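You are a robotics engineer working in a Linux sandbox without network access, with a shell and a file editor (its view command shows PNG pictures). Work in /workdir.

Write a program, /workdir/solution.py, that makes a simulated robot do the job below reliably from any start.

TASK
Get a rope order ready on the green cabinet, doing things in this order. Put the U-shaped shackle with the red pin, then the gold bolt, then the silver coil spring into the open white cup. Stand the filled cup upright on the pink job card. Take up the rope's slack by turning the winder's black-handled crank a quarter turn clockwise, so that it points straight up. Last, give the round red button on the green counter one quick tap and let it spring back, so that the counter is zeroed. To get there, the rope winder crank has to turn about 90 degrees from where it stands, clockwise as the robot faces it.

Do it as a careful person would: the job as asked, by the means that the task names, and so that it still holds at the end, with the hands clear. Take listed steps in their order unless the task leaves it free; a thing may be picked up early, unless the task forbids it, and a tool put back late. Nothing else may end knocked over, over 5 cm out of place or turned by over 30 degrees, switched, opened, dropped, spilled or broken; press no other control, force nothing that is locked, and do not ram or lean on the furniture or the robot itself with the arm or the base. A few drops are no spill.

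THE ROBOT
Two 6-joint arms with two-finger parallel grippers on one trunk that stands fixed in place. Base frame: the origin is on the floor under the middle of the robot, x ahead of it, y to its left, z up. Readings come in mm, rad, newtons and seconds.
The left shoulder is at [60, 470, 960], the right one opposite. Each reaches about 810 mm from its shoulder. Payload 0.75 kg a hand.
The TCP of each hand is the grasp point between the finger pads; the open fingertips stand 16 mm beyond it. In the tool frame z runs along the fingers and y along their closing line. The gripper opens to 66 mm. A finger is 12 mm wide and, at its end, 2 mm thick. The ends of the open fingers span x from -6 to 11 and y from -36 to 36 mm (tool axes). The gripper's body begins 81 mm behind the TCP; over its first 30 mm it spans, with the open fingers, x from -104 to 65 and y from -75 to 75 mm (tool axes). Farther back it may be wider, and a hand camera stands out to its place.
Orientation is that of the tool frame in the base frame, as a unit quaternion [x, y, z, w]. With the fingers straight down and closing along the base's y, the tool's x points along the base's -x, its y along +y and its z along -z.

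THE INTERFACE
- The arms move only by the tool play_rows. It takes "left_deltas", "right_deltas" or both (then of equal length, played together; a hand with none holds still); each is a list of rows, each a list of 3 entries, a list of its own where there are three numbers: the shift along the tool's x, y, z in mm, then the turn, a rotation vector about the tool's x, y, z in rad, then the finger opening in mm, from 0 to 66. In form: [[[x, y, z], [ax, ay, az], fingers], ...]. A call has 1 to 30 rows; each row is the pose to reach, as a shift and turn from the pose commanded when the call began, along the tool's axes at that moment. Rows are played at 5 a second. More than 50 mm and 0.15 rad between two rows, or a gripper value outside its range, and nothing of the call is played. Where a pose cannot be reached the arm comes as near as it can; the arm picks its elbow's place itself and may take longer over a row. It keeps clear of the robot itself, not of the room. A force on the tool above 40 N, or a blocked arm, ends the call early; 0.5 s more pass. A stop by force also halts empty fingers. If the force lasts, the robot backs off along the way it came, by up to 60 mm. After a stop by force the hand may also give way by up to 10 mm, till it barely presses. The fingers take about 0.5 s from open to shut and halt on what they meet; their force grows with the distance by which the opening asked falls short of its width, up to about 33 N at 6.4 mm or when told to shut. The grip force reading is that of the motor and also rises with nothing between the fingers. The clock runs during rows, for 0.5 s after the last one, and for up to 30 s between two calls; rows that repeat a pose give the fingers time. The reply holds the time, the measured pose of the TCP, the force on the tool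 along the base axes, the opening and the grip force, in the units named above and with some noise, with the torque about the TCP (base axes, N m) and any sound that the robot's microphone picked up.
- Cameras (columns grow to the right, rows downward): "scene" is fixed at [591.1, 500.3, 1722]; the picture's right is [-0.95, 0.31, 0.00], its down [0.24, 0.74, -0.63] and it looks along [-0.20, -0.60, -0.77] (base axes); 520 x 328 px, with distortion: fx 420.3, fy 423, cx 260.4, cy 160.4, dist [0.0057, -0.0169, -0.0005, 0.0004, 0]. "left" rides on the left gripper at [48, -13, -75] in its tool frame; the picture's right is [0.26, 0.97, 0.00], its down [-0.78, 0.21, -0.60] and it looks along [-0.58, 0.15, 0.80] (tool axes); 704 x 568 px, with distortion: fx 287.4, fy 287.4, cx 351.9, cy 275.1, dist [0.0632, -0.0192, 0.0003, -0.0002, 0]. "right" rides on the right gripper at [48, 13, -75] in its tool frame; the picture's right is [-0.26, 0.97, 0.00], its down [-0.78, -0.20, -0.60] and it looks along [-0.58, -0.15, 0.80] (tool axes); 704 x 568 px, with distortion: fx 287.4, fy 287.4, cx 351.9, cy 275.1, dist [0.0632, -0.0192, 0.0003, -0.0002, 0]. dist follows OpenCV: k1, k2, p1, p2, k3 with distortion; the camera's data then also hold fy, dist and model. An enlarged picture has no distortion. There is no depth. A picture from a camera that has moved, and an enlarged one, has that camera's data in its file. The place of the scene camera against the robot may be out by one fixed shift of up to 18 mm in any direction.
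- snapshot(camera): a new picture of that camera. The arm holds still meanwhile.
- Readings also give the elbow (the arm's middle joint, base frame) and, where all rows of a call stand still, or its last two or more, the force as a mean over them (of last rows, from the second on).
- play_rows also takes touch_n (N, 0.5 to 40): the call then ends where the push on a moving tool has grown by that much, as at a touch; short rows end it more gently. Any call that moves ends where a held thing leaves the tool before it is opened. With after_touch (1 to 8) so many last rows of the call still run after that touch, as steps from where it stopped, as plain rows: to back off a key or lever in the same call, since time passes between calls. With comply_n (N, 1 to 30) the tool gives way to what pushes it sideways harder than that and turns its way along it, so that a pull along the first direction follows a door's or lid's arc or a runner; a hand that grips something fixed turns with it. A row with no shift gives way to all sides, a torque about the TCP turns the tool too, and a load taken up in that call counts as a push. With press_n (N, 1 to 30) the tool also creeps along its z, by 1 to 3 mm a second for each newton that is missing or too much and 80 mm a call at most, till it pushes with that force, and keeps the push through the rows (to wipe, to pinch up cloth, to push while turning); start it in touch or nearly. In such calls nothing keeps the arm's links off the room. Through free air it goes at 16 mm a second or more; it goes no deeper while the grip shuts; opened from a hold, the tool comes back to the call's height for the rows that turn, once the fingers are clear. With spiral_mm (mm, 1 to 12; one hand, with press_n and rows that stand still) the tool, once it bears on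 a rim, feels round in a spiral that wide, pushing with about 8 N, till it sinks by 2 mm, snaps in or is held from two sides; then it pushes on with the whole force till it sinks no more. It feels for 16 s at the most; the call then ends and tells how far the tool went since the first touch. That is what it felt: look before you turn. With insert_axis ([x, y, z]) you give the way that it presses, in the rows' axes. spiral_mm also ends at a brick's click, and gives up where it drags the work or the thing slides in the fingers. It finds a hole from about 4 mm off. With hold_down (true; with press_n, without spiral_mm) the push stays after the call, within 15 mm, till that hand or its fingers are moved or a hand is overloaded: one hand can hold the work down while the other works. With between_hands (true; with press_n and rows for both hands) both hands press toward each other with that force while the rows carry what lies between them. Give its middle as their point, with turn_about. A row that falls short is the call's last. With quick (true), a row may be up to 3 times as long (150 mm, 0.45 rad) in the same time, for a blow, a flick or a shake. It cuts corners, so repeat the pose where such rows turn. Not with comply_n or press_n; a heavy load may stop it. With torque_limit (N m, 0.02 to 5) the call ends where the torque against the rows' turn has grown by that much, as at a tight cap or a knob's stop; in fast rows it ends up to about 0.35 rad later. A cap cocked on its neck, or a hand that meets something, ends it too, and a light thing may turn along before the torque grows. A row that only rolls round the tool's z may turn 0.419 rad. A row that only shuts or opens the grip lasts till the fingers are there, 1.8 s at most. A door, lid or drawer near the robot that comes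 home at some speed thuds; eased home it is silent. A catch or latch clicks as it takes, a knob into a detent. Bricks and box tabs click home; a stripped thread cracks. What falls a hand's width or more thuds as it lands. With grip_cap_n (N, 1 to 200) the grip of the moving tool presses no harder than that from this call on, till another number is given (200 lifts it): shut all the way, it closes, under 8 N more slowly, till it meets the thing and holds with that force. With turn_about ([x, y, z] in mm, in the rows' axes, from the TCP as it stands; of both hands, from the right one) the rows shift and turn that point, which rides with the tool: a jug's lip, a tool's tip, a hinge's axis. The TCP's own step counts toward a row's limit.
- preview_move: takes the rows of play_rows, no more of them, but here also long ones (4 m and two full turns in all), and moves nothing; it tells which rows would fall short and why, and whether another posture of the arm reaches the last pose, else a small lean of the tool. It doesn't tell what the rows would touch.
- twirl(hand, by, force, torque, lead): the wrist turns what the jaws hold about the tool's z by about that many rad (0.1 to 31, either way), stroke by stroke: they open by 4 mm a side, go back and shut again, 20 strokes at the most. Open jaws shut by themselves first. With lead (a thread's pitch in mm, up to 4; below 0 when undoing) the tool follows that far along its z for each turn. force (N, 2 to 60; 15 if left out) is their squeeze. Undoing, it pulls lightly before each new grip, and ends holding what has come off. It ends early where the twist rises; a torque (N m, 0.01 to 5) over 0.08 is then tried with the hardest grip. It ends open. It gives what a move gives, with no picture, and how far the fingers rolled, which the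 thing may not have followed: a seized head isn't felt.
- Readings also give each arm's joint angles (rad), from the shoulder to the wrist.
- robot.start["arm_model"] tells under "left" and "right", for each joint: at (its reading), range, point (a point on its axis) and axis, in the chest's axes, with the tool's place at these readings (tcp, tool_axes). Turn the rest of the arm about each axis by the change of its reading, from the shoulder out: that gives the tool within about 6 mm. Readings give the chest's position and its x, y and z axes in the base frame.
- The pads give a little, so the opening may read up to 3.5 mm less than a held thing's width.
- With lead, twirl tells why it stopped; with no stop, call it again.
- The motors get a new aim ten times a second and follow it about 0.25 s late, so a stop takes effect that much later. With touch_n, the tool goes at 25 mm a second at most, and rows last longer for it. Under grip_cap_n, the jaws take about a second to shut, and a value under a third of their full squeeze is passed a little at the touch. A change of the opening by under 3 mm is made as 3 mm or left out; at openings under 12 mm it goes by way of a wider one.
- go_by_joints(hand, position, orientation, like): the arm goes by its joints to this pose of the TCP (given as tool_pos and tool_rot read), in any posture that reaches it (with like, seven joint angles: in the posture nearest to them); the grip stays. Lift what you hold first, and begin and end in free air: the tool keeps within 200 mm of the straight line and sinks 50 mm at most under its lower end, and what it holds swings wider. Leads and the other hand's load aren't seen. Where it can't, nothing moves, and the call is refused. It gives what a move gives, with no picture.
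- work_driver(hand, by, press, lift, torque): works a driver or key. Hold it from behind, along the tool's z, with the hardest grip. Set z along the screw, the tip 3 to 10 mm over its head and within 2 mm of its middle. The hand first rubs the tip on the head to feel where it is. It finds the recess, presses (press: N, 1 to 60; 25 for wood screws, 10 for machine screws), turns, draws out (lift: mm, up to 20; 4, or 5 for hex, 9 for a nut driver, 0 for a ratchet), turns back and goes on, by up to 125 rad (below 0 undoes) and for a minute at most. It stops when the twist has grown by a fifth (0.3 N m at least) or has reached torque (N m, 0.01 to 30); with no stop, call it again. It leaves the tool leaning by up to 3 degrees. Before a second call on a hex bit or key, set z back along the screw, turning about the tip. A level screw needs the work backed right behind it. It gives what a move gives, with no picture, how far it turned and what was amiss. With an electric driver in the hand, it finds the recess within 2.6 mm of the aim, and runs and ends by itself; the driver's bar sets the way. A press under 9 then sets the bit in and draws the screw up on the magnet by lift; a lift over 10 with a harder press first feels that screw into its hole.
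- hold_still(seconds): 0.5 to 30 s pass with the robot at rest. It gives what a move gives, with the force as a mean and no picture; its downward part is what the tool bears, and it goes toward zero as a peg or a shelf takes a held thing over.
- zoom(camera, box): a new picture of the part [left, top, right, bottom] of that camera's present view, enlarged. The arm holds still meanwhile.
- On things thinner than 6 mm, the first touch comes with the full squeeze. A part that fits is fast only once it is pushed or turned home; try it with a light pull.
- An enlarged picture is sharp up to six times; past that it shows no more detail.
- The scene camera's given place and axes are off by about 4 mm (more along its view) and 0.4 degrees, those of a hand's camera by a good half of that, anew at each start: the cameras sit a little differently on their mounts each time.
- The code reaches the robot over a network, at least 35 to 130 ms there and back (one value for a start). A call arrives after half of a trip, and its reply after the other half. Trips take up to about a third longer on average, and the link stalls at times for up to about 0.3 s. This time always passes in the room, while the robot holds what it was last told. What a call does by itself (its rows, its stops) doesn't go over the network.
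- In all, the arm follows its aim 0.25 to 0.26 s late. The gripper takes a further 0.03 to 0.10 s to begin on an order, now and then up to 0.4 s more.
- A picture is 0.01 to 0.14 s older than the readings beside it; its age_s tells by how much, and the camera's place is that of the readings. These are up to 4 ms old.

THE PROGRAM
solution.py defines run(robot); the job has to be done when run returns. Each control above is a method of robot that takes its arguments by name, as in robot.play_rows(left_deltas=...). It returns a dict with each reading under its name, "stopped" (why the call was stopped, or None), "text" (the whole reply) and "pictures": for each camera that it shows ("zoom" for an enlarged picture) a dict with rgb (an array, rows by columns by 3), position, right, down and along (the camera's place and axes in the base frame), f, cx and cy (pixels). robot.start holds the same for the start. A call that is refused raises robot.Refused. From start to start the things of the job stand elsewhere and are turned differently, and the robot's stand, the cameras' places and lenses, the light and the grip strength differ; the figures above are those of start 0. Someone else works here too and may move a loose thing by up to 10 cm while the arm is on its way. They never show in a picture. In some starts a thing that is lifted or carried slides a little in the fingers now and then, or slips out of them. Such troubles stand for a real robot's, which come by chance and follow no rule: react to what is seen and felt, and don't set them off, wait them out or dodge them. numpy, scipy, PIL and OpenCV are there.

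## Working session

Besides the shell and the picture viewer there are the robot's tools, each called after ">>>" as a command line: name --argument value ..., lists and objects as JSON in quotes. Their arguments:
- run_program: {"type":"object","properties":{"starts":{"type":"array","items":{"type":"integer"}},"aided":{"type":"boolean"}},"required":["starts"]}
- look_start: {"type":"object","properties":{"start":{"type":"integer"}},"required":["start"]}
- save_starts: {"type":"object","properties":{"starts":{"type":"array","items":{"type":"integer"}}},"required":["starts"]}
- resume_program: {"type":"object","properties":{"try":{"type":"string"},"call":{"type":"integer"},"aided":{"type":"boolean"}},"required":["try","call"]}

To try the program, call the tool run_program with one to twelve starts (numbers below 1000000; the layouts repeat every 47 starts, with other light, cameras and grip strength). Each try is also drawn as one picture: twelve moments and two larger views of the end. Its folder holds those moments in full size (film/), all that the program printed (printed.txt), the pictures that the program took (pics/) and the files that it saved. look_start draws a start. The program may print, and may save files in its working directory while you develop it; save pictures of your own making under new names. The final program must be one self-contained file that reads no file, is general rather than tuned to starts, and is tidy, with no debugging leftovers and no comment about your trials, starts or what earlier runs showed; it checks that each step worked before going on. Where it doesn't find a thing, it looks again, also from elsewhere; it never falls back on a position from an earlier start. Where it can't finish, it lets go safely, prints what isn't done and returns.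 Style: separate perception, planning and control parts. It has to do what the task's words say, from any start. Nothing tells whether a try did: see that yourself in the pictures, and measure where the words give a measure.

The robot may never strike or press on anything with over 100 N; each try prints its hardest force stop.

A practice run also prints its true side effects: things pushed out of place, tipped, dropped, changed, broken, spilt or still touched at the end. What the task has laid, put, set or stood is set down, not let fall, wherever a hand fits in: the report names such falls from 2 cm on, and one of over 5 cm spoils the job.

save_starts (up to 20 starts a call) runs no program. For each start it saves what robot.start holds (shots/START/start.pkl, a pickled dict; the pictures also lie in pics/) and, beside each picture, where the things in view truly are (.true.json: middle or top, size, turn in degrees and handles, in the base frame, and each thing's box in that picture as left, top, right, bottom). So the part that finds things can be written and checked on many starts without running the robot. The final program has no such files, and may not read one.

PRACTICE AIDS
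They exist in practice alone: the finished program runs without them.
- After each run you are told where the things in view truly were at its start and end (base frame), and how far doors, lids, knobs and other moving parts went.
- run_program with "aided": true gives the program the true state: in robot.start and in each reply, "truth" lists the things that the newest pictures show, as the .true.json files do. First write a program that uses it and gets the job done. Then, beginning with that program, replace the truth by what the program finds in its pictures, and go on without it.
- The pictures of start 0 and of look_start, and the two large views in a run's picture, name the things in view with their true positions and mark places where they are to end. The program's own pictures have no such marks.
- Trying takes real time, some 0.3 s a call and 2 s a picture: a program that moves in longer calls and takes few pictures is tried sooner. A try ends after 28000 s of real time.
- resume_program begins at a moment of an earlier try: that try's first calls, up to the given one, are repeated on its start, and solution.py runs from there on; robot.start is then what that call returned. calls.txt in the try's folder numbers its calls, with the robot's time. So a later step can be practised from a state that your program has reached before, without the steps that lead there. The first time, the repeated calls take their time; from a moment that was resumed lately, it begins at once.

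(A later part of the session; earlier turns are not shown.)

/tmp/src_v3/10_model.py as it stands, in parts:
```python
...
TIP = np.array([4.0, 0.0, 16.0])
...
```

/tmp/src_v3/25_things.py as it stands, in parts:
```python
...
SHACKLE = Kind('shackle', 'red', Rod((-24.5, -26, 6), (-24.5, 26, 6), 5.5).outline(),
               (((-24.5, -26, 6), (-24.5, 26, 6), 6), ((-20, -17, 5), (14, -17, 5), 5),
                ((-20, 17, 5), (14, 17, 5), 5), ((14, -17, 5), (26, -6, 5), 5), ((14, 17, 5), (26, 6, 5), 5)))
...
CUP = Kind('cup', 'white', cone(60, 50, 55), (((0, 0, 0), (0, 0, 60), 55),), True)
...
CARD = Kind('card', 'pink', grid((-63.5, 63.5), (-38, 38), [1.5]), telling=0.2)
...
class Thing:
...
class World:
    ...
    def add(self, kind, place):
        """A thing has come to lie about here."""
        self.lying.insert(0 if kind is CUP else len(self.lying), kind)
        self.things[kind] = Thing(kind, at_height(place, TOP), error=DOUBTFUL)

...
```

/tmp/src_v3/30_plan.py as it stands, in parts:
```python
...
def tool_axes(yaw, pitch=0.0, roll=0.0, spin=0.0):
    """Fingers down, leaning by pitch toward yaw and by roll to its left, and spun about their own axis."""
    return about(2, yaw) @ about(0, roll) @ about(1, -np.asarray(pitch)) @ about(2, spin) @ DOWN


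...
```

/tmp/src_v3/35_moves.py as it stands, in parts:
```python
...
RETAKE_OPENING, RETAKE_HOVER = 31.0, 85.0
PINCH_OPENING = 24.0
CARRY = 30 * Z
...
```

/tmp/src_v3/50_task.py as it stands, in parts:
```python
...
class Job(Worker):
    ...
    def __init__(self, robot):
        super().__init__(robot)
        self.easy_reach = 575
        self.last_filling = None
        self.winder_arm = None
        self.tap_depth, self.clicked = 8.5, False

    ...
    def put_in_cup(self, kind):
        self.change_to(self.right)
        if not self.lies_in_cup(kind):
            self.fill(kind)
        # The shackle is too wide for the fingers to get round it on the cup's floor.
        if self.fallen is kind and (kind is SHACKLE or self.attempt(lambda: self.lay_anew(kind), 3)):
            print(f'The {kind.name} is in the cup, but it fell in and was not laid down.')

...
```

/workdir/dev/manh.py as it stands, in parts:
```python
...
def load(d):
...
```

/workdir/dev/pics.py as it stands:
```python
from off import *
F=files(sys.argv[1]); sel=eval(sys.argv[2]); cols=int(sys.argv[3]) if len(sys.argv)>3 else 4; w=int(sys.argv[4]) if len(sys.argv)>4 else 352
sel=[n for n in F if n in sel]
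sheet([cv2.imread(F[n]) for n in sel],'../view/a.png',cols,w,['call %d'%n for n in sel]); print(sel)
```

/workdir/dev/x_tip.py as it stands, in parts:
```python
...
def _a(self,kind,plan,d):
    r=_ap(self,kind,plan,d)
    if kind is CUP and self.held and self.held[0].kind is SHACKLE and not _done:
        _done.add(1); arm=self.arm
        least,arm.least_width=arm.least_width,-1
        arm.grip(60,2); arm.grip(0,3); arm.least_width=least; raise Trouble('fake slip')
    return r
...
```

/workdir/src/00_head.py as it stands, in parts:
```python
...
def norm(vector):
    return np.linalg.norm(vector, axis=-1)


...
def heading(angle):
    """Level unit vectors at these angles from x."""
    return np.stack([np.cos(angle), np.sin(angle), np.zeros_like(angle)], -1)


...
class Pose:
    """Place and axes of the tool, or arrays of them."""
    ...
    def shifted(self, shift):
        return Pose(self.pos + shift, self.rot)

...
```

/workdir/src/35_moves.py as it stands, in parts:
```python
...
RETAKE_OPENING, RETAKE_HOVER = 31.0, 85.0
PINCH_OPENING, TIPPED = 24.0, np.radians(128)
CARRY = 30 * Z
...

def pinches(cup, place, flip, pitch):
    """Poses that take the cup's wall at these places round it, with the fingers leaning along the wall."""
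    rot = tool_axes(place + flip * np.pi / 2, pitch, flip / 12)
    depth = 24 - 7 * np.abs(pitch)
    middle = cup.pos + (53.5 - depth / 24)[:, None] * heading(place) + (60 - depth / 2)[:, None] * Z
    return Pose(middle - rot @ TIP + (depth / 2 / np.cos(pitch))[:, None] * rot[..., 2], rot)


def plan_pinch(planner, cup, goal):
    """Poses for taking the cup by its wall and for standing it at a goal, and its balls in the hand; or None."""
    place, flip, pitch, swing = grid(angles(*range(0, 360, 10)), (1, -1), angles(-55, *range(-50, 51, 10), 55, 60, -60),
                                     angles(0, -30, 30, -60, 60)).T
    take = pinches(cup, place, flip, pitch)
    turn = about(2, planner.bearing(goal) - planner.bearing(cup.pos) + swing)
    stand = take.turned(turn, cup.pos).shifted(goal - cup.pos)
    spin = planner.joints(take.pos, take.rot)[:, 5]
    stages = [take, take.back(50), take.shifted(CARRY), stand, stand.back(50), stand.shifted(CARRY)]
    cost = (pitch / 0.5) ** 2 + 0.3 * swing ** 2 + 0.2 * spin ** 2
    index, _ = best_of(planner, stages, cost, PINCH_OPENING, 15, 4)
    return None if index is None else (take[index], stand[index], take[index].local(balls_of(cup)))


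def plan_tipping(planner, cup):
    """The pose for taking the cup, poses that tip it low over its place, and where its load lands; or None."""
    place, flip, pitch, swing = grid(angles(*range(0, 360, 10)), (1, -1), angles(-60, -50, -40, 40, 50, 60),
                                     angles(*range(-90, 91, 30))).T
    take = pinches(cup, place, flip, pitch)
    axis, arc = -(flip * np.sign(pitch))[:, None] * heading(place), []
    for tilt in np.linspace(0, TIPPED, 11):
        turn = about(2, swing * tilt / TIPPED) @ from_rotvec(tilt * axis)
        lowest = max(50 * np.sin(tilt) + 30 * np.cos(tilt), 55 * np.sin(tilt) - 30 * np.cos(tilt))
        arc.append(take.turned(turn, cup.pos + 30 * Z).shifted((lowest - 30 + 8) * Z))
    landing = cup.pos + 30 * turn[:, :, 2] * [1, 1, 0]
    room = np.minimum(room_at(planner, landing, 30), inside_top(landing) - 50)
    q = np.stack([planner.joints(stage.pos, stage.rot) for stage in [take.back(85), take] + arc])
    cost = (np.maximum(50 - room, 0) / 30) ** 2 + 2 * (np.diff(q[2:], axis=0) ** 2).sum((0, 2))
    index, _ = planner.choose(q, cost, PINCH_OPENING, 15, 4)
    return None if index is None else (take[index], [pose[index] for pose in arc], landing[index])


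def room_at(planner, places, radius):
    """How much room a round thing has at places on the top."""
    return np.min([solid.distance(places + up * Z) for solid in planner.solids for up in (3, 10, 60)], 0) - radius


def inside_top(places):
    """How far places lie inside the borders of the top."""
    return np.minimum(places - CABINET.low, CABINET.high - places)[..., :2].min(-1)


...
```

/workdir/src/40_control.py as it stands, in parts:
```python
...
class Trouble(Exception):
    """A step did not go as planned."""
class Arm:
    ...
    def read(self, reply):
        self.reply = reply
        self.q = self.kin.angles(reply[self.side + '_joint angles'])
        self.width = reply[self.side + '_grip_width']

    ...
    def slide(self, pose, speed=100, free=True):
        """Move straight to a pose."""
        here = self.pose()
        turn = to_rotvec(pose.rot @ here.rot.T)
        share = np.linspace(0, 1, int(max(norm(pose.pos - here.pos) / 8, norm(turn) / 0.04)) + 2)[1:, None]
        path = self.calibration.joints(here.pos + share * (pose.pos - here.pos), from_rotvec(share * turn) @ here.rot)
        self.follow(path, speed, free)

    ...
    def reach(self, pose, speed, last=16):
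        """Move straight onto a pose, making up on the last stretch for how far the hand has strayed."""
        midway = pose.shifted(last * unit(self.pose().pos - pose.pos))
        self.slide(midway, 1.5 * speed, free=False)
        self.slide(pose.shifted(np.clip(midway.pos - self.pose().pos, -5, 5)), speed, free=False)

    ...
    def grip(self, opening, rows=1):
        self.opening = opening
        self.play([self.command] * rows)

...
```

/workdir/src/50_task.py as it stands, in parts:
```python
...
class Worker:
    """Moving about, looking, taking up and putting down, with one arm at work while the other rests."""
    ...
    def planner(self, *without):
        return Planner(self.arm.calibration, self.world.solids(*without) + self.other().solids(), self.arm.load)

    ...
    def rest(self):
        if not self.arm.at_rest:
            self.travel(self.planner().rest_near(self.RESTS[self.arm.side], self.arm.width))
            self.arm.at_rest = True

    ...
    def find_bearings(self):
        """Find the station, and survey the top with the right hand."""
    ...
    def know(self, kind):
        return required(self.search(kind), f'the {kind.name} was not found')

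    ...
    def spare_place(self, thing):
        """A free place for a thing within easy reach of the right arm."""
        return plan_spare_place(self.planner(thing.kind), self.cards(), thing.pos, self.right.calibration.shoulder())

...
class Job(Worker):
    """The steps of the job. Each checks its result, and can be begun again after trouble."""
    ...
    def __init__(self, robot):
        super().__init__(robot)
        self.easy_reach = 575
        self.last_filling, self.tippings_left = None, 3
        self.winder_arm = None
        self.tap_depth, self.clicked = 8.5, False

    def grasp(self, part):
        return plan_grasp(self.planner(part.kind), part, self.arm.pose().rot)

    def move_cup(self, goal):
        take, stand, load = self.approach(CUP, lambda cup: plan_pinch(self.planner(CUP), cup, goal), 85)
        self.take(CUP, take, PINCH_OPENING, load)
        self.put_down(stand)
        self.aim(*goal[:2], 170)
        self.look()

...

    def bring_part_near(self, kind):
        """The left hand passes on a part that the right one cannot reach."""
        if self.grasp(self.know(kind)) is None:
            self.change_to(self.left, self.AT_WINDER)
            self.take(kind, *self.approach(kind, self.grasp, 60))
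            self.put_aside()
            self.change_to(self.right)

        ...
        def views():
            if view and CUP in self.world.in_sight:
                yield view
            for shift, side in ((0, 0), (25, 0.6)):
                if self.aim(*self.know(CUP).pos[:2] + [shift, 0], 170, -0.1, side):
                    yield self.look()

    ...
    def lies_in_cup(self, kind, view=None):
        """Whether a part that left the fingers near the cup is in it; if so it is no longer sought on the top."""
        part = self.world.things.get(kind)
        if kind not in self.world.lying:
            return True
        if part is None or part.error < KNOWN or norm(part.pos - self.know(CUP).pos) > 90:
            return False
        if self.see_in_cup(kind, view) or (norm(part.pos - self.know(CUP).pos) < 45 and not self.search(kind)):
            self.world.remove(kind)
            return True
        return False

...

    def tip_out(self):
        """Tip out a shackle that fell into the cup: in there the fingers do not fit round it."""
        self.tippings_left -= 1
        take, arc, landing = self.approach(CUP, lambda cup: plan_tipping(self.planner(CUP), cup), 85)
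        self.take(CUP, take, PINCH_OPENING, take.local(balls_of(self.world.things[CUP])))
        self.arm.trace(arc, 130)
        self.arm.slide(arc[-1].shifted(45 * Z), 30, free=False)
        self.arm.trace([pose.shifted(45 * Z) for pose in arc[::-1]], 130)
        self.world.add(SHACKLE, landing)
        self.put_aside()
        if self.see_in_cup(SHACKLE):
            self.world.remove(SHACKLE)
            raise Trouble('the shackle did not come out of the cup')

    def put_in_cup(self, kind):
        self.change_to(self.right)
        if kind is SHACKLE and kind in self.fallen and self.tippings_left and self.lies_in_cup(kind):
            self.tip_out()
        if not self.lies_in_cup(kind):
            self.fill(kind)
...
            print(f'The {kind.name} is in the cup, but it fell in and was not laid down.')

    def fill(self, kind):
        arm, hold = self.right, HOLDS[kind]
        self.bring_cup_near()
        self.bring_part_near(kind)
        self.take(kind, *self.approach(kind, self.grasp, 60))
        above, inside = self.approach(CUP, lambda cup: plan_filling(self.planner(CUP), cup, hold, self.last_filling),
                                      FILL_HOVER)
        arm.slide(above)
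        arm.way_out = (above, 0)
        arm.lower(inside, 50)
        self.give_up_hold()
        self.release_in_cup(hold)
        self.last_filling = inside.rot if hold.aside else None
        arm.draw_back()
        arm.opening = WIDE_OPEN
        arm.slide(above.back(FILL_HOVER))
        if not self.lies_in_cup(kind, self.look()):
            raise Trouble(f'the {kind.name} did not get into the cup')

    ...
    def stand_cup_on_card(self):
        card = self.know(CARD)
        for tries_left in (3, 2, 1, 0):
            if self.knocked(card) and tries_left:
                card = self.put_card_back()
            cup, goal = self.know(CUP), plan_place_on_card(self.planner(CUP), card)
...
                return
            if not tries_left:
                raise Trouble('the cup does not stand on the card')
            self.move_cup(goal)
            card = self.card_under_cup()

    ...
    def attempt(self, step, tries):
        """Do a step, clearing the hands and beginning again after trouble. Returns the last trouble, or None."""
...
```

```bash
cd /workdir; python3 - <<'E'
import re
def sub(f,a,b):
    s=open(f).read(); assert s.count(a)==1,(f,a,s.count(a)); open(f,'w').write(s.replace(a,b))
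def cut(f,a,b):
    s=open(f).read(); i=s.index(a); j=s.index(b,i); open(f,'w').write(s[:i]+s[j:])
f='src/35_moves.py'
cut(f,'def plan_tipping','def room_at')
cut(f,'def pinches','def plan_pinch')
sub(f,'''    take = pinches(cup, place, flip, pitch)
''','''    rot = tool_axes(place + flip * np.pi / 2, pitch, flip / 12)
    depth = 24 - 7 * np.abs(pitch)
    middle = cup.pos + (53.5 - depth / 24)[:, None] * heading(place) + (60 - depth / 2)[:, None] * Z
    take = Pose(middle - rot @ TIP + (depth / 2 / np.cos(pitch))[:, None] * rot[..., 2], rot)
''')
sub(f,'PINCH_OPENING, TIPPED = 24.0, np.radians(128)','PINCH_OPENING = 24.0')
f='src/50_task.py'
cut(f,'    def tip_out','    def put_in_cup')
sub(f,'''        if kind is SHACKLE and kind in self.fallen and self.tippings_left and self.lies_in_cup(kind):
            self.tip_out()
''','')
sub(f,'''        if kind in self.fallen and (kind''','''        # The shackle is too wide for the fingers to get round it on the cup's floor.
        if kind in self.fallen and (kind''')
sub(f,'self.last_filling, self.tippings_left = None, 3','self.last_filling = None')
sub(f,'''        if kind not in self.world.lying:
            return True
''','')
sub(f,'''    def bring_part_near(self, kind):
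        """The left hand passes on a part that the right one cannot reach."""
        if self.grasp(self.know(kind)) is None:
''','''    def free_part(self, kind):
        """Where the right hand cannot take a part, the cup makes way, or the left hand passes the part on."""
        part, cup = self.know(kind), self.know(CUP)
        if norm(part.pos - cup.pos) < 125 and self.grasp(part) is None:
            self.move_cup(self.spare_place(cup))
        if self.grasp(self.know(kind)) is None:
''')
sub(f,'self.bring_part_near(kind)','self.free_part(kind)')
E
diff <(cat /tmp/src_v3/*.py) <(cat src/*.py)
cat > dev/x_near.py <<'E'

# stage: the shackle is let go low, right beside the cup; the card is believed to have lain elsewhere
_ap=Worker.approach; _done=set()
def _a(self,kind,plan,d):
    r=_ap(self,kind,plan,d)
    if kind is CUP and self.held and self.held[0].kind is SHACKLE and not _done:
        _done.add(1); arm=self.arm; cup=self.world.things[CUP]
        pl=self.planner(CUP); y=r[0].rot[:,1]*[1,1,0]
        c=[cup.pos+s*86*y for s in (1,-1)]
        goal=max(c,key=lambda p:min(room_at(pl,p[None],30)[0],inside_top(p)-40))
        arm.slide(r[0].shifted(goal-cup.pos+15*Z))
        least,arm.least_width=arm.least_width,-1
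        arm.grip(60,2); arm.grip(0,3); arm.least_width=least
        card=self.world.things[CARD]; self.card_home=Thing(CARD,card.pos+[-30,30,0],card.yaw+0.3)
        print('home',self.card_home.pos-arm.calibration.state[6:9],np.degrees(self.card_home.yaw))
        raise Trouble('fake slip')
    return r
Worker.approach=_a
def _spy(name):
    f=getattr(Job,name)
    def g(self,*a): print('>',name,len(_LOG)); return f(self,*a)
    setattr(Job,name,g)
for n in ('move_cup','put_card_back'): _spy(n)
def run(robot):
    job=Job(robot); job.find_bearings()
    job.attempt(lambda: job.put_in_cup(SHACKLE), 6)
    job.attempt(job.stand_cup_on_card, 6)
    job.rest()
E
dev/build.sh dev/x_near.py
```

```text
75c75
<         return Pose(centre + (self.pos - centre) @ rot.T, rot @ self.rot)
---
>         return Pose(centre + np.einsum('...ij,...j->...i', rot, self.pos - centre), rot @ self.rot)
989a990
> DRAG_OPENING, DRAG_HOVER, DRAG_PRESS = 50.0, 90.0, 3.0
1093c1094
<     stand = Pose(goal + np.einsum('nij,nj->ni', turn, take.pos - cup.pos), turn @ rot)
---
>     stand = take.turned(turn, cup.pos).shifted(goal - cup.pos)
1106,1107c1107,1137
< def plan_spare_place(planner, card, now, shoulder):
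<     """A free place off the card, within easy reach of a shoulder, to which the planner's arm can take a thing."""
---
> def inside_top(places):
>     """How far places lie inside the borders of the top."""
>     return np.minimum(places - CABINET.low, CABINET.high - places)[..., :2].min(-1)
> 
> 
> def off_card(card, places):
>     """How far places on the top are from a card."""
>     return Box((-63.5, 63.5), (-38, 38), (-1, 1)).distance((places - card.pos) @ about(2, card.yaw))
> 
> 
> def card_turn(card, home):
>     """The least turn that lines a card up with its home."""
>     return (home.yaw - card.yaw + np.pi / 2) % np.pi - np.pi / 2
> 
> 
> def plan_drag(planner, card, home):
>     """Poses between which both fingertips, pressed on the card, slide it to its home; or None."""
>     along, turn, pitch = grid((0, -12, 12, -24, 24), angles(*range(0, 360, 30)), angles(*range(-50, 51, 10))).T
>     rot = tool_axes(card.yaw + turn, pitch)
>     tips = np.vstack([finger_corners(FINGER[0], side, DRAG_OPENING) for side in (1, -1)])
>     start = Pose(card.placed(along[:, None] * X) - rot @ TIP, rot)
>     start.pos[:, 2] = TOP - DRAG_PRESS - (rot[:, 2] @ tips.T).min(1)
>     end = start.turned(about(2, card_turn(card, home)), card.pos).shifted(home.pos - card.pos)
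>     cost = (pitch / 0.5) ** 2 + (along / 30) ** 2 + 0.15 * planner.joints(start.pos, rot)[:, 5] ** 2
>     cost[inside_top(np.einsum('nij,kj->nki', rot, tips) + start.pos[:, None]).min(1) < 8] = np.inf
>     index, _ = best_of(planner, [start, start.back(DRAG_HOVER), end, end.back(DRAG_HOVER)], cost, DRAG_OPENING, 15, 4)
>     return None if index is None else (start[index], end[index])
> 
> 
> def plan_spare_place(planner, cards, now, shoulder):
>     """A free place off the cards, within easy reach of a shoulder, to which the planner's arm can take a thing."""
1112,1114c1142
<     if card:
<         off_card = Box((-63.5, 63.5), (-38, 38), (-1, 1)).distance((places - card.pos) @ about(2, card.yaw))
<         wants.append((67 - off_card) / 6)
---
>     wants += [(67 - off_card(card, places)) / 6 for card in cards]
1266a1295,1298
>     def trace(self, poses, speed):
>         """Move through poses that lie close together."""
>         self.follow(np.array([self.calibration.joints(pose.pos, pose.rot) for pose in poses]), speed, free=False)
> 
1346c1378,1379
<         self.fallen = None      # the kind of thing that slipped out of the fingers, till it is taken up again
---
>         self.fallen = set()     # the kinds of things that slipped out of the fingers and were not taken up again
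>         self.card_home = None   # the card as it lay before the first such slip
1480c1513,1514
<         self.held, self.fallen, arm.way_out = (thing, pose, opening), None, None
---
>         self.fallen.discard(kind)
>         self.held, arm.way_out = (thing, pose, opening), None
1503,1504c1537,1541
<         return plan_spare_place(self.planner(thing.kind), self.world.things.get(CARD), thing.pos,
<                                 self.right.calibration.shoulder())
---
>         return plan_spare_place(self.planner(thing.kind), self.cards(), thing.pos, self.right.calibration.shoulder())
> 
>     def cards(self):
>         """The card as it lies and as it should lie, as far as these are known."""
>         return [card for card in (self.world.things.get(CARD), self.card_home) if card]
1515c1552,1553
<             self.fallen = self.held[0].kind
---
>             self.fallen.add(self.held[0].kind)
>             self.card_home = self.card_home or self.world.things.get(CARD)
1559,1560c1597,1601
<     def bring_part_near(self, kind):
<         """The left hand passes on a part that the right one cannot reach."""
---
>     def free_part(self, kind):
>         """Where the right hand cannot take a part, the cup makes way, or the left hand passes the part on."""
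>         part, cup = self.know(kind), self.know(CUP)
>         if norm(part.pos - cup.pos) < 125 and self.grasp(part) is None:
>             self.move_cup(self.spare_place(cup))
1613c1654
<         if self.fallen is kind and (kind is SHACKLE or self.attempt(lambda: self.lay_anew(kind), 3)):
---
>         if kind in self.fallen and (kind is SHACKLE or self.attempt(lambda: self.lay_anew(kind), 3)):
1619c1660
<         self.bring_part_near(kind)
---
>         self.free_part(kind)
1647a1689,1690
>             if self.knocked(card) and tries_left:
>                 card = self.put_card_back()
1649c1692
<             if norm(cup.pos - card.pos) < norm(goal - card.pos) + 14 and self.fallen is not CUP:
---
>             if norm(cup.pos - card.pos) < norm(goal - card.pos) + 14 and CUP not in self.fallen:
1655a1699,1718
>     def knocked(self, card):
>         """Whether a thing that slipped has knocked the card out of its place."""
>         home = self.card_home
>         return home is not None and (norm(card.pos - home.pos) > 36 or abs(card_turn(card, home)) > np.radians(22))
> 
>     def put_card_back(self):
>         """Clear the cup away, and slide the card home under the fingertips. Returns it as it then lies."""
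>         arm, cup = self.arm, self.know(CUP)
>         if min(off_card(card, cup.pos) for card in self.cards()) < 52:
>             self.move_cup(self.spare_place(cup))
>         start, end = self.approach(CARD, lambda card: plan_drag(self.planner(), card, self.card_home), DRAG_HOVER)
>         self.world.things[CARD].error = DOUBTFUL
>         arm.opening, arm.way_out = DRAG_OPENING, (start.back(DRAG_HOVER), DRAG_OPENING)
>         arm.slide(start.back(35))
>         arm.reach(start, 30)
>         arm.way_out = (end.back(DRAG_HOVER), DRAG_OPENING)
>         arm.slide(end, 35, free=False)
>         arm.draw_back()
>         return self.know(CARD)
> 
1715c1778
<                 arm.follow(np.array([arm.calibration.joints(p.pos, p.rot) for p in arc[1:]]), 70, free=False)
---
>                 arm.trace(arc[1:], 70)
1721c1784,1785
<         arm.slide(arm.pose(), free=False)
---
>         if commanded > self.world.crank:
>             arm.slide(arm.pose(), free=False)
```

>>> run_program --starts '[42,43,44,45]'

```text
start 42: the program ran to its end; ended at 344 s after 323 calls; force stops 0; side effects: job card was pushed out of place; picture: runs/039_start42/film.png
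truly, at the start (base frame, mm): shackle middle [437.0, -233.0, 885.0], turned 172.0 degrees; stain cup middle [650.0, -106.0, 910.0], turned -24.0 degrees; hex bolt middle [378.0, -68.0, 891.0], turned -156.0 degrees; coil spring middle [421.0, 6.0, 889.0], turned 61.0 degrees; index card middle [579.0, -314.0, 881.0], turned 87.0 degrees; rope winder crank middle [584.0, 62.0, 1050.0], turned to 90.0 degrees (shut 0.0, open 360.0); counter reset button middle [511.0, 245.0, 935.0], slid to -0.0 (shut 0.0, open 6.0); rope reel middle [630.0, 250.0, 1180.0], turned to 55.8 degrees (shut 0.0, open 360.0); stock drivers drawer middle [462.0, 0.0, 778.0], slid to 0.0 (shut 0.0, open 288.0); screwdriver middle [497.0, -51.0, 746.0], turned 21.0 degrees; stock pliers drawer middle [462.0, 243.0, 778.0], slid to 0.0 (shut 0.0, open 288.0); screwdriver middle [461.0, 94.0, 746.0], turned 0.0 degrees; stock spares drawer middle [462.0, -243.0, 778.0], slid to 0.0 (shut 0.0, open 288.0)
truly, at the end (base frame, mm): shackle middle [483.0, -126.0, 889.0], turned -141.0 degrees; stain cup middle [478.0, -129.0, 910.0], turned -18.0 degrees; hex bolt middle [378.0, -68.0, 891.0], turned -156.0 degrees; coil spring middle [421.0, 6.0, 889.0], turned 61.0 degrees; index card middle [632.0, -430.0, 881.0], turned 91.0 degrees; rope winder crank middle [584.0, 62.0, 1050.0], turned to 90.0 degrees (shut 0.0, open 360.0); counter reset button middle [511.0, 245.0, 935.0], slid to -0.0 (shut 0.0, open 6.0); rope reel middle [630.0, 250.0, 1180.0], turned to 55.8 degrees (shut 0.0, open 360.0); hex nut middle [456.0, -562.0, 886.0], turned -81.0 degrees; carburetor middle [417.0, -298.0, 763.0], turned -84.0 degrees; hex nut middle [420.0, -600.0, 886.0], turned -108.0 degrees;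 stock spares drawer middle [462.0, -243.0, 778.0], slid to 0.0 (shut 0.0, open 288.0); stock pliers drawer middle [462.0, 243.0, 778.0], slid to 0.0 (shut 0.0, open 288.0); hex nut middle [460.0, -628.0, 886.0], turned -70.0 degrees; organizer m4 drawer middle [646.0, -507.0, 1229.0], slid to -0.0 (shut 0.0, open 116.0); nut bin middle [600.0, -550.0, 917.0], turned -90.0 degrees
truly, parts that move: rope winder crank turns from 0 (shut) to 360 (open) degrees: 90 at the start, 90 to 90 on the way, 90 at the end; counter reset button slides from 0 (shut) to 6 (open) mm: -0 at the start, -0 to -0 on the way, -0 at the end; rope reel turns from 0 (shut) to 360 (open) degrees: 55.8 at the start, 55.8 to 55.8 on the way, 55.8 at the end; stock drivers drawer slides from 0 (shut) to 288 (open) mm: 0 at the start, 0 to 0 on the way, 0 at the end; stock pliers drawer slides from 0 (shut) to 288 (open) mm: 0 at the start, 0 to 0 on the way, 0 at the end; stock spares drawer slides from 0 (shut) to 288 (open) mm: 0 at the start, 0 to 0 on the way, 0 at the end; organizer m4 drawer slides from 0 (shut) to 116 (open) mm: -0 at the start, -0 to -0 on the way, -0 at the end; organizer 5/16 drawer slides from 0 (shut) to 116 (open) mm: 0 at the start, 0 to 0 on the way, 0 at the end
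> move_cup 13
home [ 551.4 -280.1  880.4] 105.04226244065093
Trouble: fake slip
   [call 59 stopped: stopped in row 7 (right hand): the held thing left the tool; the commanded pose is now the measured one]
Trouble: what was held slipped out of the fingers
> put_card_back 86
Trouble: the card was not found
Trouble: the card was not found
Trouble: the card was not found
Trouble: the card was not found
Trouble: the card was not found
Trouble: the card was not found

start 43: the program ran to its end; ended at 142 s after 116 calls; force stops 0; side effects: job card was pushed out of place; picture: runs/039_start43/film.png
truly, at the start (base frame, mm): shackle middle [442.0, -311.0, 885.0], turned -93.0 degrees; stain cup middle [655.0, -130.0, 910.0], turned -77.0 degrees; hex bolt middle [461.0, -180.0, 891.0], turned 39.0 degrees; coil spring middle [373.0, -165.0, 889.0], turned 61.0 degrees; index card middle [584.0, -310.0, 881.0], turned -165.0 degrees; rope winder crank middle [584.0, 62.0, 1050.0], turned to 90.0 degrees (shut 0.0, open 360.0); counter reset button middle [511.0, 245.0, 935.0], slid to -0.0 (shut 0.0, open 6.0); rope reel middle [630.0, 250.0, 1180.0], turned to 55.8 degrees (shut 0.0, open 360.0); stock spares drawer middle [462.0, -243.0, 778.0], slid to 0.0 (shut 0.0, open 288.0); carburetor middle [417.0, -298.0, 763.0], turned -84.0 degrees; screwdriver middle [461.0, 94.0, 746.0], turned 0.0 degrees; stock drivers drawer middle [462.0, 0.0, 778.0], slid to 0.0 (shut 0.0, open 288.0); screwdriver middle [497.0, -51.0, 746.0], turned 21.0 degrees; stock pliers drawer middle [462.0, 243.0, 778.0], slid to 0.0 (shut 0.0, open 288.0)
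truly, at the end (base frame, mm): shackle middle [427.0, -66.0, 889.0], turned -132.0 degrees; stain cup middle [423.0, -69.0, 910.0], turned 117.0 degrees; hex bolt middle [461.0, -180.0, 891.0], turned 39.0 degrees; coil spring middle [373.0, -165.0, 889.0], turned 61.0 degrees; index card middle [637.0, -407.0, 881.0], turned 158.0 degrees; rope winder crank middle [584.0, 62.0, 1050.0], turned to 90.0 degrees (shut 0.0, open 360.0); counter reset button middle [511.0, 245.0, 935.0], slid to -0.0 (shut 0.0, open 6.0); hex nut middle [456.0, -562.0, 886.0], turned -81.0 degrees; carburetor middle [417.0, -298.0, 763.0], turned -84.0 degrees; hex nut middle [420.0, -600.0, 886.0], turned -108.0 degrees; stock spares drawer middle [462.0, -243.0, 778.0], slid to 0.0 (shut 0.0, open 288.0); fuse middle [629.0, -493.0, 1217.0], turned -85.0 degrees; rope reel middle [630.0, 250.0, 1180.0], turned to 55.8 degrees (shut 0.0, open 360.0); organizer m4 drawer middle [646.0, -507.0, 1229.0], slid to -0.0 (shut 0.0, open 116.0); hex nut middle [460.0, -628.0, 886.0], turned -70.0 degrees; stock pliers drawer middle [462.0, 243.0, 778.0], slid to 0.0 (shut 0.0, open 288.0)
truly, parts that move: rope winder crank turns from 0 (shut) to 360 (open) degrees: 90 at the start, 90 to 90 on the way, 90 at the end; counter reset button slides from 0 (shut) to 6 (open) mm: -0 at the start, -0 to -0 on the way, -0 at the end; rope reel turns from 0 (shut) to 360 (open) degrees: 55.8 at the start, 55.8 to 55.8 on the way, 55.8 at the end; stock spares drawer slides from 0 (shut) to 288 (open) mm: 0 at the start, 0 to 0 on the way, 0 at the end; stock drivers drawer slides from 0 (shut) to 288 (open) mm: 0 at the start, 0 to 0 on the way, 0 at the end; stock pliers drawer slides from 0 (shut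) to 288 (open) mm: 0 at the start, 0 to 0 on the way, 0 at the end; organizer m4 drawer slides from 0 (shut) to 116 (open) mm: -0 at the start, -0 to -0 on the way, -0 at the end; organizer 5/16 drawer slides from 0 (shut) to 116 (open) mm: 0 at the start, 0 to 0 on the way, 0 at the end
> move_cup 13
Trouble: the fingers missed the cup
> move_cup 26
   [call 56: heard: thud]
home [ 550.6 -279.1  879. ] 32.46760839074665
Trouble: fake slip
> move_cup 64
> put_card_back 116
Trouble: the card is out of reach
> put_card_back 116
Trouble: the card is out of reach
> put_card_back 116
Trouble: the card is out of reach
> put_card_back 116
Trouble: the card is out of reach
> put_card_back 116
Trouble: the card is out of reach
> put_card_back 116
Trouble: the card is out of reach

start 44: the program ran to its end; ended at 212 s after 173 calls; force stops 0; side effects: none; picture: runs/039_start44/film.png
truly, at the start (base frame, mm): shackle middle [371.0, -300.0, 885.0], turned -35.0 degrees; stain cup middle [588.0, -50.0, 910.0], turned 18.0 degrees; hex bolt middle [332.0, -186.0, 891.0], turned 74.0 degrees; coil spring middle [298.0, 79.0, 889.0], turned -23.0 degrees; index card middle [446.0, -177.0, 881.0], turned 4.0 degrees; rope winder crank middle [484.0, 112.0, 1050.0], turned to 90.0 degrees (shut 0.0, open 360.0); counter reset button middle [411.0, 295.0, 935.0], slid to -0.0 (shut 0.0, open 6.0); rope reel middle [530.0, 300.0, 1180.0], turned to 55.8 degrees (shut 0.0, open 360.0); stock pliers drawer middle [362.0, 293.0, 778.0], slid to 0.0 (shut 0.0, open 288.0); stock spares drawer middle [362.0, -193.0, 778.0], slid to 0.0 (shut 0.0, open 288.0); stock drivers drawer middle [362.0, 50.0, 778.0], slid to 0.0 (shut 0.0, open 288.0); new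 oil filter middle [606.0, -200.0, 918.0], turned -90.0 degrees
truly, at the end (base frame, mm): shackle middle [426.0, -142.0, 892.0], turned 37.0 degrees; stain cup middle [420.0, -145.0, 912.0], turned 19.0 degrees; hex bolt middle [332.0, -186.0, 891.0], turned 74.0 degrees; coil spring middle [298.0, 79.0, 889.0], turned -23.0 degrees; index card middle [423.0, -157.0, 881.0], turned 4.0 degrees; rope winder crank middle [484.0, 112.0, 1050.0], turned to 90.0 degrees (shut 0.0, open 360.0); counter reset button middle [411.0, 295.0, 935.0], slid to -0.0 (shut 0.0, open 6.0); rope reel middle [530.0, 300.0, 1180.0], turned to 55.8 degrees (shut 0.0, open 360.0); hex nut middle [356.0, -512.0, 886.0], turned -81.0 degrees; hex nut middle [320.0, -550.0, 886.0], turned -108.0 degrees; stock spares drawer middle [362.0, -193.0, 778.0], slid to 0.0 (shut 0.0, open 288.0); stock pliers drawer middle [362.0, 293.0, 778.0], slid to 0.0 (shut 0.0, open 288.0); organizer m4 drawer middle [546.0, -457.0, 1229.0], slid to -0.0 (shut 0.0, open 116.0); nut bin middle [500.0, -500.0, 917.0], turned -90.0 degrees; organizer 5/16 drawer middle [546.0, -457.0, 1295.0], slid to 0.0 (shut 0.0, open 116.0); stock bits drawer middle [362.0, -507.0, 778.0], slid to 0.0 (shut 0.0, open 288.0)
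truly, parts that move: rope winder crank turns from 0 (shut) to 360 (open) degrees: 90 at the start, 90 to 90 on the way, 90 at the end; counter reset button slides from 0 (shut) to 6 (open) mm: -0 at the start, -0 to -0 on the way, -0 at the end; rope reel turns from 0 (shut) to 360 (open) degrees: 55.8 at the start, 55.8 to 55.8 on the way, 55.8 at the end; stock pliers drawer slides from 0 (shut) to 288 (open) mm: 0 at the start, 0 to 0 on the way, 0 at the end; stock spares drawer slides from 0 (shut) to 288 (open) mm: 0 at the start, 0 to 0 on the way, 0 at the end; stock drivers drawer slides from 0 (shut) to 288 (open) mm: 0 at the start, 0 to 0 on the way, 0 at the end; organizer m4 drawer slides from 0 (shut) to 116 (open) mm: -0 at the start, -0 to -0 on the way, -0 at the end; organizer 5/16 drawer slides from 0 (shut) to 116 (open) mm: 0 at the start, 0 to 0 on the way, 0 at the end
> move_cup 13
Trouble: the fingers missed the cup
> move_cup 27
home [ 417.1 -146.4  880.5] 21.008452488130185
Trouble: fake slip
> put_card_back 85
> move_cup 85
> move_cup 115

start 45: the program ran to its end; ended at 109 s after 96 calls; force stops 0; side effects: shackle was let fall 2 cm into its place; picture: runs/039_start45/film.png
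truly, at the start (base frame, mm): shackle middle [299.0, -344.0, 885.0], turned -61.0 degrees; stain cup middle [581.0, -272.0, 910.0], turned 172.0 degrees; hex bolt middle [340.0, -255.0, 891.0], turned -92.0 degrees; coil spring middle [277.0, -131.0, 889.0], turned 80.0 degrees; index card middle [432.0, -329.0, 881.0], turned -82.0 degrees; rope winder crank middle [484.0, 12.0, 1050.0], turned to 90.0 degrees (shut 0.0, open 360.0); counter reset button middle [411.0, 195.0, 935.0], slid to -0.0 (shut 0.0, open 6.0); rope reel middle [530.0, 200.0, 1180.0], turned to 55.8 degrees (shut 0.0, open 360.0); shop towel middle [430.0, 774.0, 1001.0], its own corners [[278.0, 852.0, 1001.0], [279.0, 847.0, 1003.0], [579.0, 848.0, 1003.0], [579.0, 848.0, 1001.0]], 56% lying open; new oil filter middle [550.0, -385.0, 918.0], turned -90.0 degrees; stock spares drawer middle [362.0, -293.0, 778.0], slid to 0.0 (shut 0.0, open 288.0); stock drivers drawer middle [362.0, -50.0, 778.0], slid to 0.0 (shut 0.0, open 288.0); carburetor middle [317.0, -348.0, 763.0], turned -84.0 degrees
truly, at the end (base frame, mm): shackle middle [410.0, -305.0, 892.0], turned -101.0 degrees; stain cup middle [411.0, -299.0, 912.0], turned -177.0 degrees; hex bolt middle [301.0, -239.0, 891.0], turned -140.0 degrees; coil spring middle [277.0, -131.0, 889.0], turned 80.0 degrees; index card middle [412.0, -304.0, 881.0], turned -69.0 degrees; rope winder crank middle [484.0, 12.0, 1050.0], turned to 90.0 degrees (shut 0.0, open 360.0); counter reset button middle [411.0, 195.0, 935.0], slid to -0.0 (shut 0.0, open 6.0); rope reel middle [530.0, 200.0, 1180.0], turned to 55.8 degrees (shut 0.0, open 360.0); carburetor middle [317.0, -348.0, 763.0], turned -84.0 degrees; stock spares drawer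 middle [362.0, -293.0, 778.0], slid to 0.0 (shut 0.0, open 288.0); shop towel middle [430.0, 774.0, 1001.0], its own corners [[278.0, 852.0, 1001.0], [279.0, 847.0, 1003.0], [579.0, 848.0, 1003.0], [579.0, 848.0, 1001.0]], 56% lying open; hex nut middle [356.0, -612.0, 886.0], turned -81.0 degrees; new oil filter middle [550.0, -385.0, 918.0], turned -90.0 degrees; nut bin middle [500.0, -600.0, 917.0], turned -90.0 degrees; stock bits drawer middle [362.0, -607.0, 778.0], slid to 0.0 (shut 0.0, open 288.0)
truly, parts that move: rope winder crank turns from 0 (shut) to 360 (open) degrees: 90 at the start, 90 to 90 on the way, 90 at the end; counter reset button slides from 0 (shut) to 6 (open) mm: -0 at the start, -0 to -0 on the way, -0 at the end; rope reel turns from 0 (shut) to 360 (open) degrees: 55.8 at the start, 55.8 to 55.8 on the way, 55.8 at the end; stock spares drawer slides from 0 (shut) to 288 (open) mm: 0 at the start, 0 to 0 on the way, 0 at the end; stock drivers drawer slides from 0 (shut) to 288 (open) mm: 0 at the start, 0 to 0 on the way, 0 at the end; stock bits drawer slides from 0 (shut) to 288 (open) mm: 0 at the start, 0 to 0 on the way, 0 at the end; stock brushes drawer slides from 0 (shut) to 288 (open) mm: 0 at the start, 0 to 0 on the way, 0 at the end; stock sprockets drawer slides from 0 (shut) to 288 (open) mm: 0 at the start, 0 to 0 on the way, 0 at the end
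home [ 398.5 -295.6  880.1] 115.546488684716
Trouble: fake slip
> put_card_back 61
> move_cup 73
```

View /workdir/runs/039_start42/film.png

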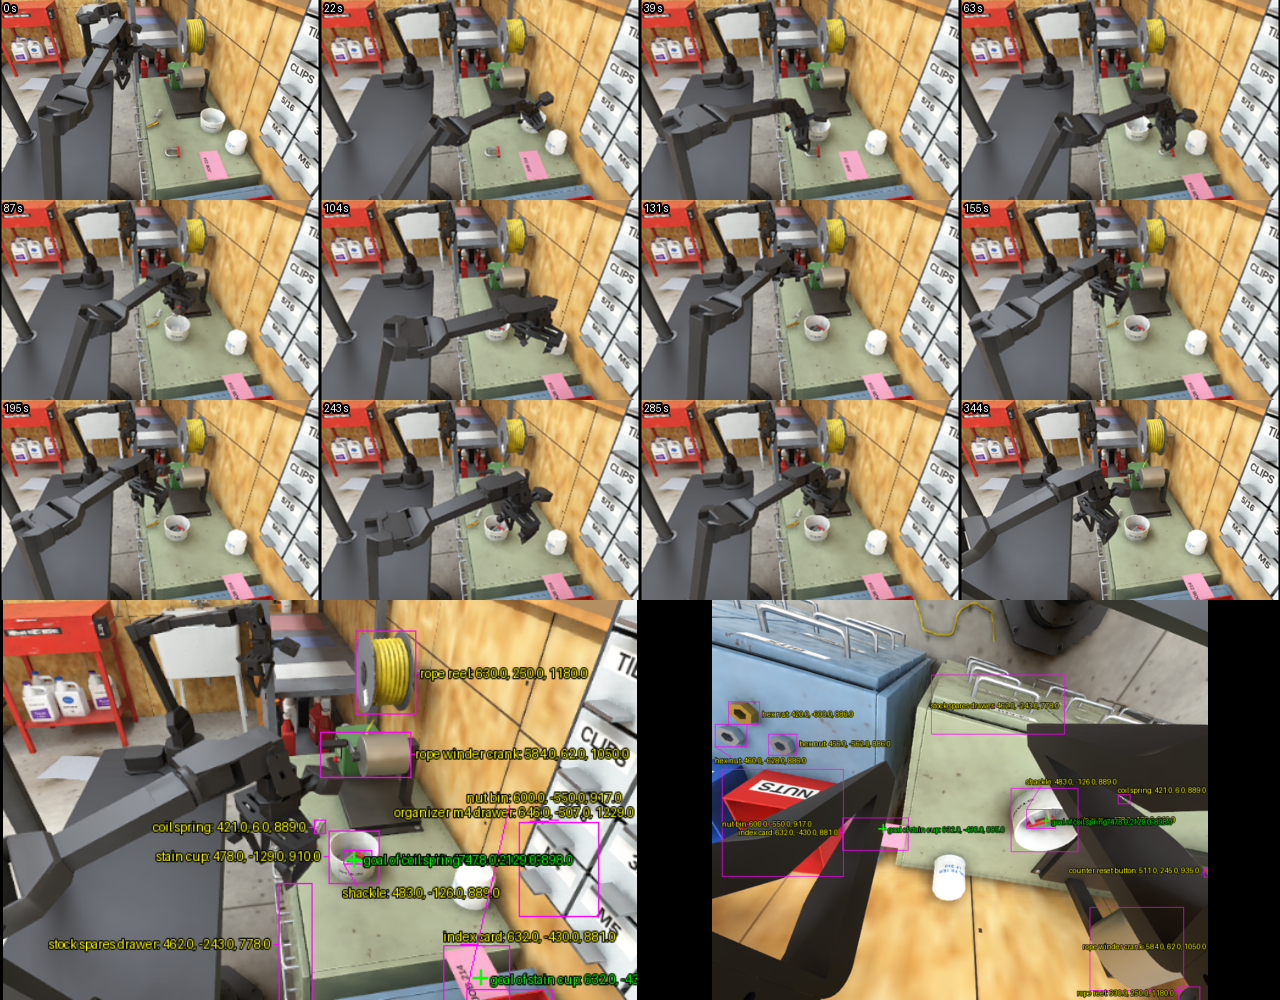

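```bash
cd /workdir/dev; python3 - <<'E'
import pickle,numpy as np
np.set_printoptions(precision=1,suppress=True)
for r,n in (('039_start42',30),('039_start43',40)):
  V=pickle.load(open('/workdir/runs/%s/views.pkl'%r,'rb'))
  print(r)
  for v in V[:n]:
    print(v['call'],{k:((p+v['station'])[:2],round(np.degrees(y)),round(e,1),round(s,2)) for k,(p,y,e,s) in v['after'].items() if k in('card','shackle')},'card' in v['in_sight'])
E
python3 pics.py 039_start42 "range(56,125)" 4 352
```

```text
039_start42
0 {'shackle': (array([ 434.7, -226.9]), 172, 7.1, 1.0), 'card': (array([ 574.9, -308.4]), 87, 9.5, 0.74)} True
6 {'shackle': (array([ 438.7, -228.4]), 172, 4.7, 1.0), 'card': (array([ 581.9, -309.4]), 87, 5.9, 0.84)} True
9 {'shackle': (array([ 438.7, -228.4]), 172, 4.7, 1.0), 'card': (array([ 580.9, -308.4]), 87, 4.6, 1.0)} True
12 {'shackle': (array([ 438.7, -228.4]), 172, 4.7, 1.0), 'card': (array([ 580.9, -308.4]), 87, 4.6, 1.0)} True
15 {'shackle': (array([ 437.6, -229.6]), 172, 4.7, 1.0), 'card': (array([ 579.9, -309.6]), 87, 4.6, 1.0)} False
29 {'shackle': (array([ 438.3, -229.6]), 172, 7.4, 0.66), 'card': (array([ 580.6, -310.6]), 87, 7.9, 0.63)} True
32 {'shackle': (array([ 438.4, -228.9]), 172, 3.7, 1.0), 'card': (array([ 580.7, -310.8]), 87, 7.2, 0.97)} True
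41 {'card': (array([ 581.4, -310.1]), 88, 8.9, 0.37)} True
47 {'card': (array([ 581.2, -310.3]), 88, 8.9, 0.37), 'shackle': (array([ 575.8, -250.5]), 175, 5.0, 1.0)} False
50 {'card': (array([ 581.5, -310.4]), 88, 8.9, 0.37), 'shackle': (array([ 577.2, -250.2]), 174, 7.3, 0.87)} False
53 {'card': (array([ 581.3, -310.3]), 88, 8.9, 0.37), 'shackle': (array([ 575.9, -250.1]), 174, 3.2, 1.0)} False
63 {'card': (array([ 581.2, -310.4]), 88, 8.9, 0.37), 'shackle': (array([ 575.9, -250.4]), 176, 4.4, 1.0)} False
66 {'card': (array([ 581.2, -310.3]), 88, 8.9, 0.37), 'shackle': (array([ 575.8, -251.5]), 176, 3.1, 1.0)} False
77 {'card': (array([ 581. , -310.7]), 88, 8.9, 0.37)} False
85 {'card': (array([ 580.9, -310.8]), 88, 8.9, 0.37), 'shackle': (array([ 483.2, -123. ]), 0, 25.0, 1.0)} False
88 {'card': (array([ 581.1, -311.1]), 88, 8.9, 0.37)} False
91 {'card': (array([ 581. , -311.2]), 88, 25.0, 0.37)} False
94 {'card': (array([ 581.1, -311.5]), 88, 25.0, 0.37)} False
97 {'card': (array([ 581. , -311.5]), 88, 25.0, 0.37)} False
100 {'card': (array([ 581. , -311.4]), 88, 25.0, 0.37)} False
103 {'card': (array([ 581.1, -311.3]), 88, 25.0, 0.37)} False
106 {'card': (array([ 581.2, -311.4]), 88, 25.0, 0.37)} False
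109 {'card': (array([ 581.5, -311.5]), 88, 25.0, 0.37)} False
112 {'card': (array([ 581.5, -311.6]), 88, 25.0, 0.37)} False
115 {'card': (array([ 581.5, -311.6]), 88, 25.0, 0.37)} False
118 {'card': (array([ 581.4, -311.5]), 88, 25.0, 0.37)} False
121 {'card': (array([ 581.5, -311.5]), 88, 25.0, 0.37)} False
124 {'card': (array([ 581.4, -311.5]), 88, 25.0, 0.37)} False
127 {'card': (array([ 581.4, -311.4]), 88, 25.0, 0.37)} False
130 {'card': (array([ 581.3, -311.5]), 88, 25.0, 0.37)} False
039_start43
0 {'shackle': (array([ 439.9, -309.4]), 268, 5.8, 1.0), 'card': (array([ 580.3, -308.4]), 15, 6.6, 1.0)} True
6 {'shackle': (array([ 439. , -309.4]), 267, 5.1, 1.0), 'card': (array([ 581.3, -308.9]), 14, 5.4, 0.97)} True
9 {'shackle': (array([ 439. , -309.4]), 267, 5.1, 1.0), 'card': (array([ 580.3, -307.9]), 15, 4.6, 1.0)} True
12 {'shackle': (array([ 439. , -309.4]), 267, 5.1, 1.0), 'card': (array([ 580.3, -307.9]), 15, 4.6, 1.0)} False
15 {'shackle': (array([ 439.5, -309.1]), 267, 5.1, 1.0), 'card': (array([ 580.8, -307.7]), 15, 4.6, 1.0)} False
25 {'shackle': (array([ 439.9, -309.6]), 267, 5.1, 1.0), 'card': (array([ 581.2, -308.1]), 15, 4.6, 1.0)} True
28 {'shackle': (array([ 440.1, -309.7]), 267, 5.1, 1.0), 'card': (array([ 581.4, -308.3]), 15, 4.6, 1.0)} False
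42 {'shackle': (array([ 440.1, -309.5]), 267, 5.1, 1.0), 'card': (array([ 580.4, -308.6]), 15, 4.2, 1.0)} True
45 {'shackle': (array([ 439.1, -310.1]), 268, 3.1, 1.0), 'card': (array([ 581.5, -309.1]), 15, 5.1, 0.67)} True
54 {'card': (array([ 580.6, -309.1]), 15, 5.8, 0.7)} True
60 {'card': (array([ 580.5, -309. ]), 15, 100.0, 0.7), 'shackle': (array([ 607. , -278.5]), 0, 25.0, 1.0)} False
63 {'card': (array([ 580.4, -309. ]), 15, 100.0, 0.7), 'shackle': (array([ 612.4, -269.5]), 213, 4.7, 1.0)} False
66 {'card': (array([ 580.3, -309. ]), 15, 100.0, 0.7), 'shackle': (array([ 612.3, -269.5]), 213, 4.7, 1.0)} False
80 {'card': (array([ 580.3, -309. ]), 15, 100.0, 0.7), 'shackle': (array([ 613.8, -270.1]), 215, 6.4, 1.0)} False
83 {'card': (array([ 580.1, -308.9]), 15, 100.0, 0.7), 'shackle': (array([ 612.1, -269.3]), 213, 3.1, 1.0)} False
92 {'card': (array([ 580.3, -308.7]), 15, 100.0, 0.7)} False
95 {'card': (array([ 580.5, -308.8]), 15, 100.0, 0.7)} False
98 {'card': (array([ 580.6, -308.8]), 15, 100.0, 0.7)} False
106 {'card': (array([ 580.5, -309. ]), 15, 100.0, 0.7), 'shackle': (array([421.3, -65.6]), 0, 25.0, 1.0)} False
109 {'card': (array([ 580.4, -309. ]), 15, 100.0, 0.7)} False
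112 {'card': (array([ 580.3, -308.8]), 15, 100.0, 0.7)} False
115 {'card': (array([ 620.3, -374.9]), 67, 7.5, 0.55)} True
[63, 66, 77, 85, 88, 91, 94, 97, 100, 103, 106, 109, 112, 115, 118, 121, 124]
```

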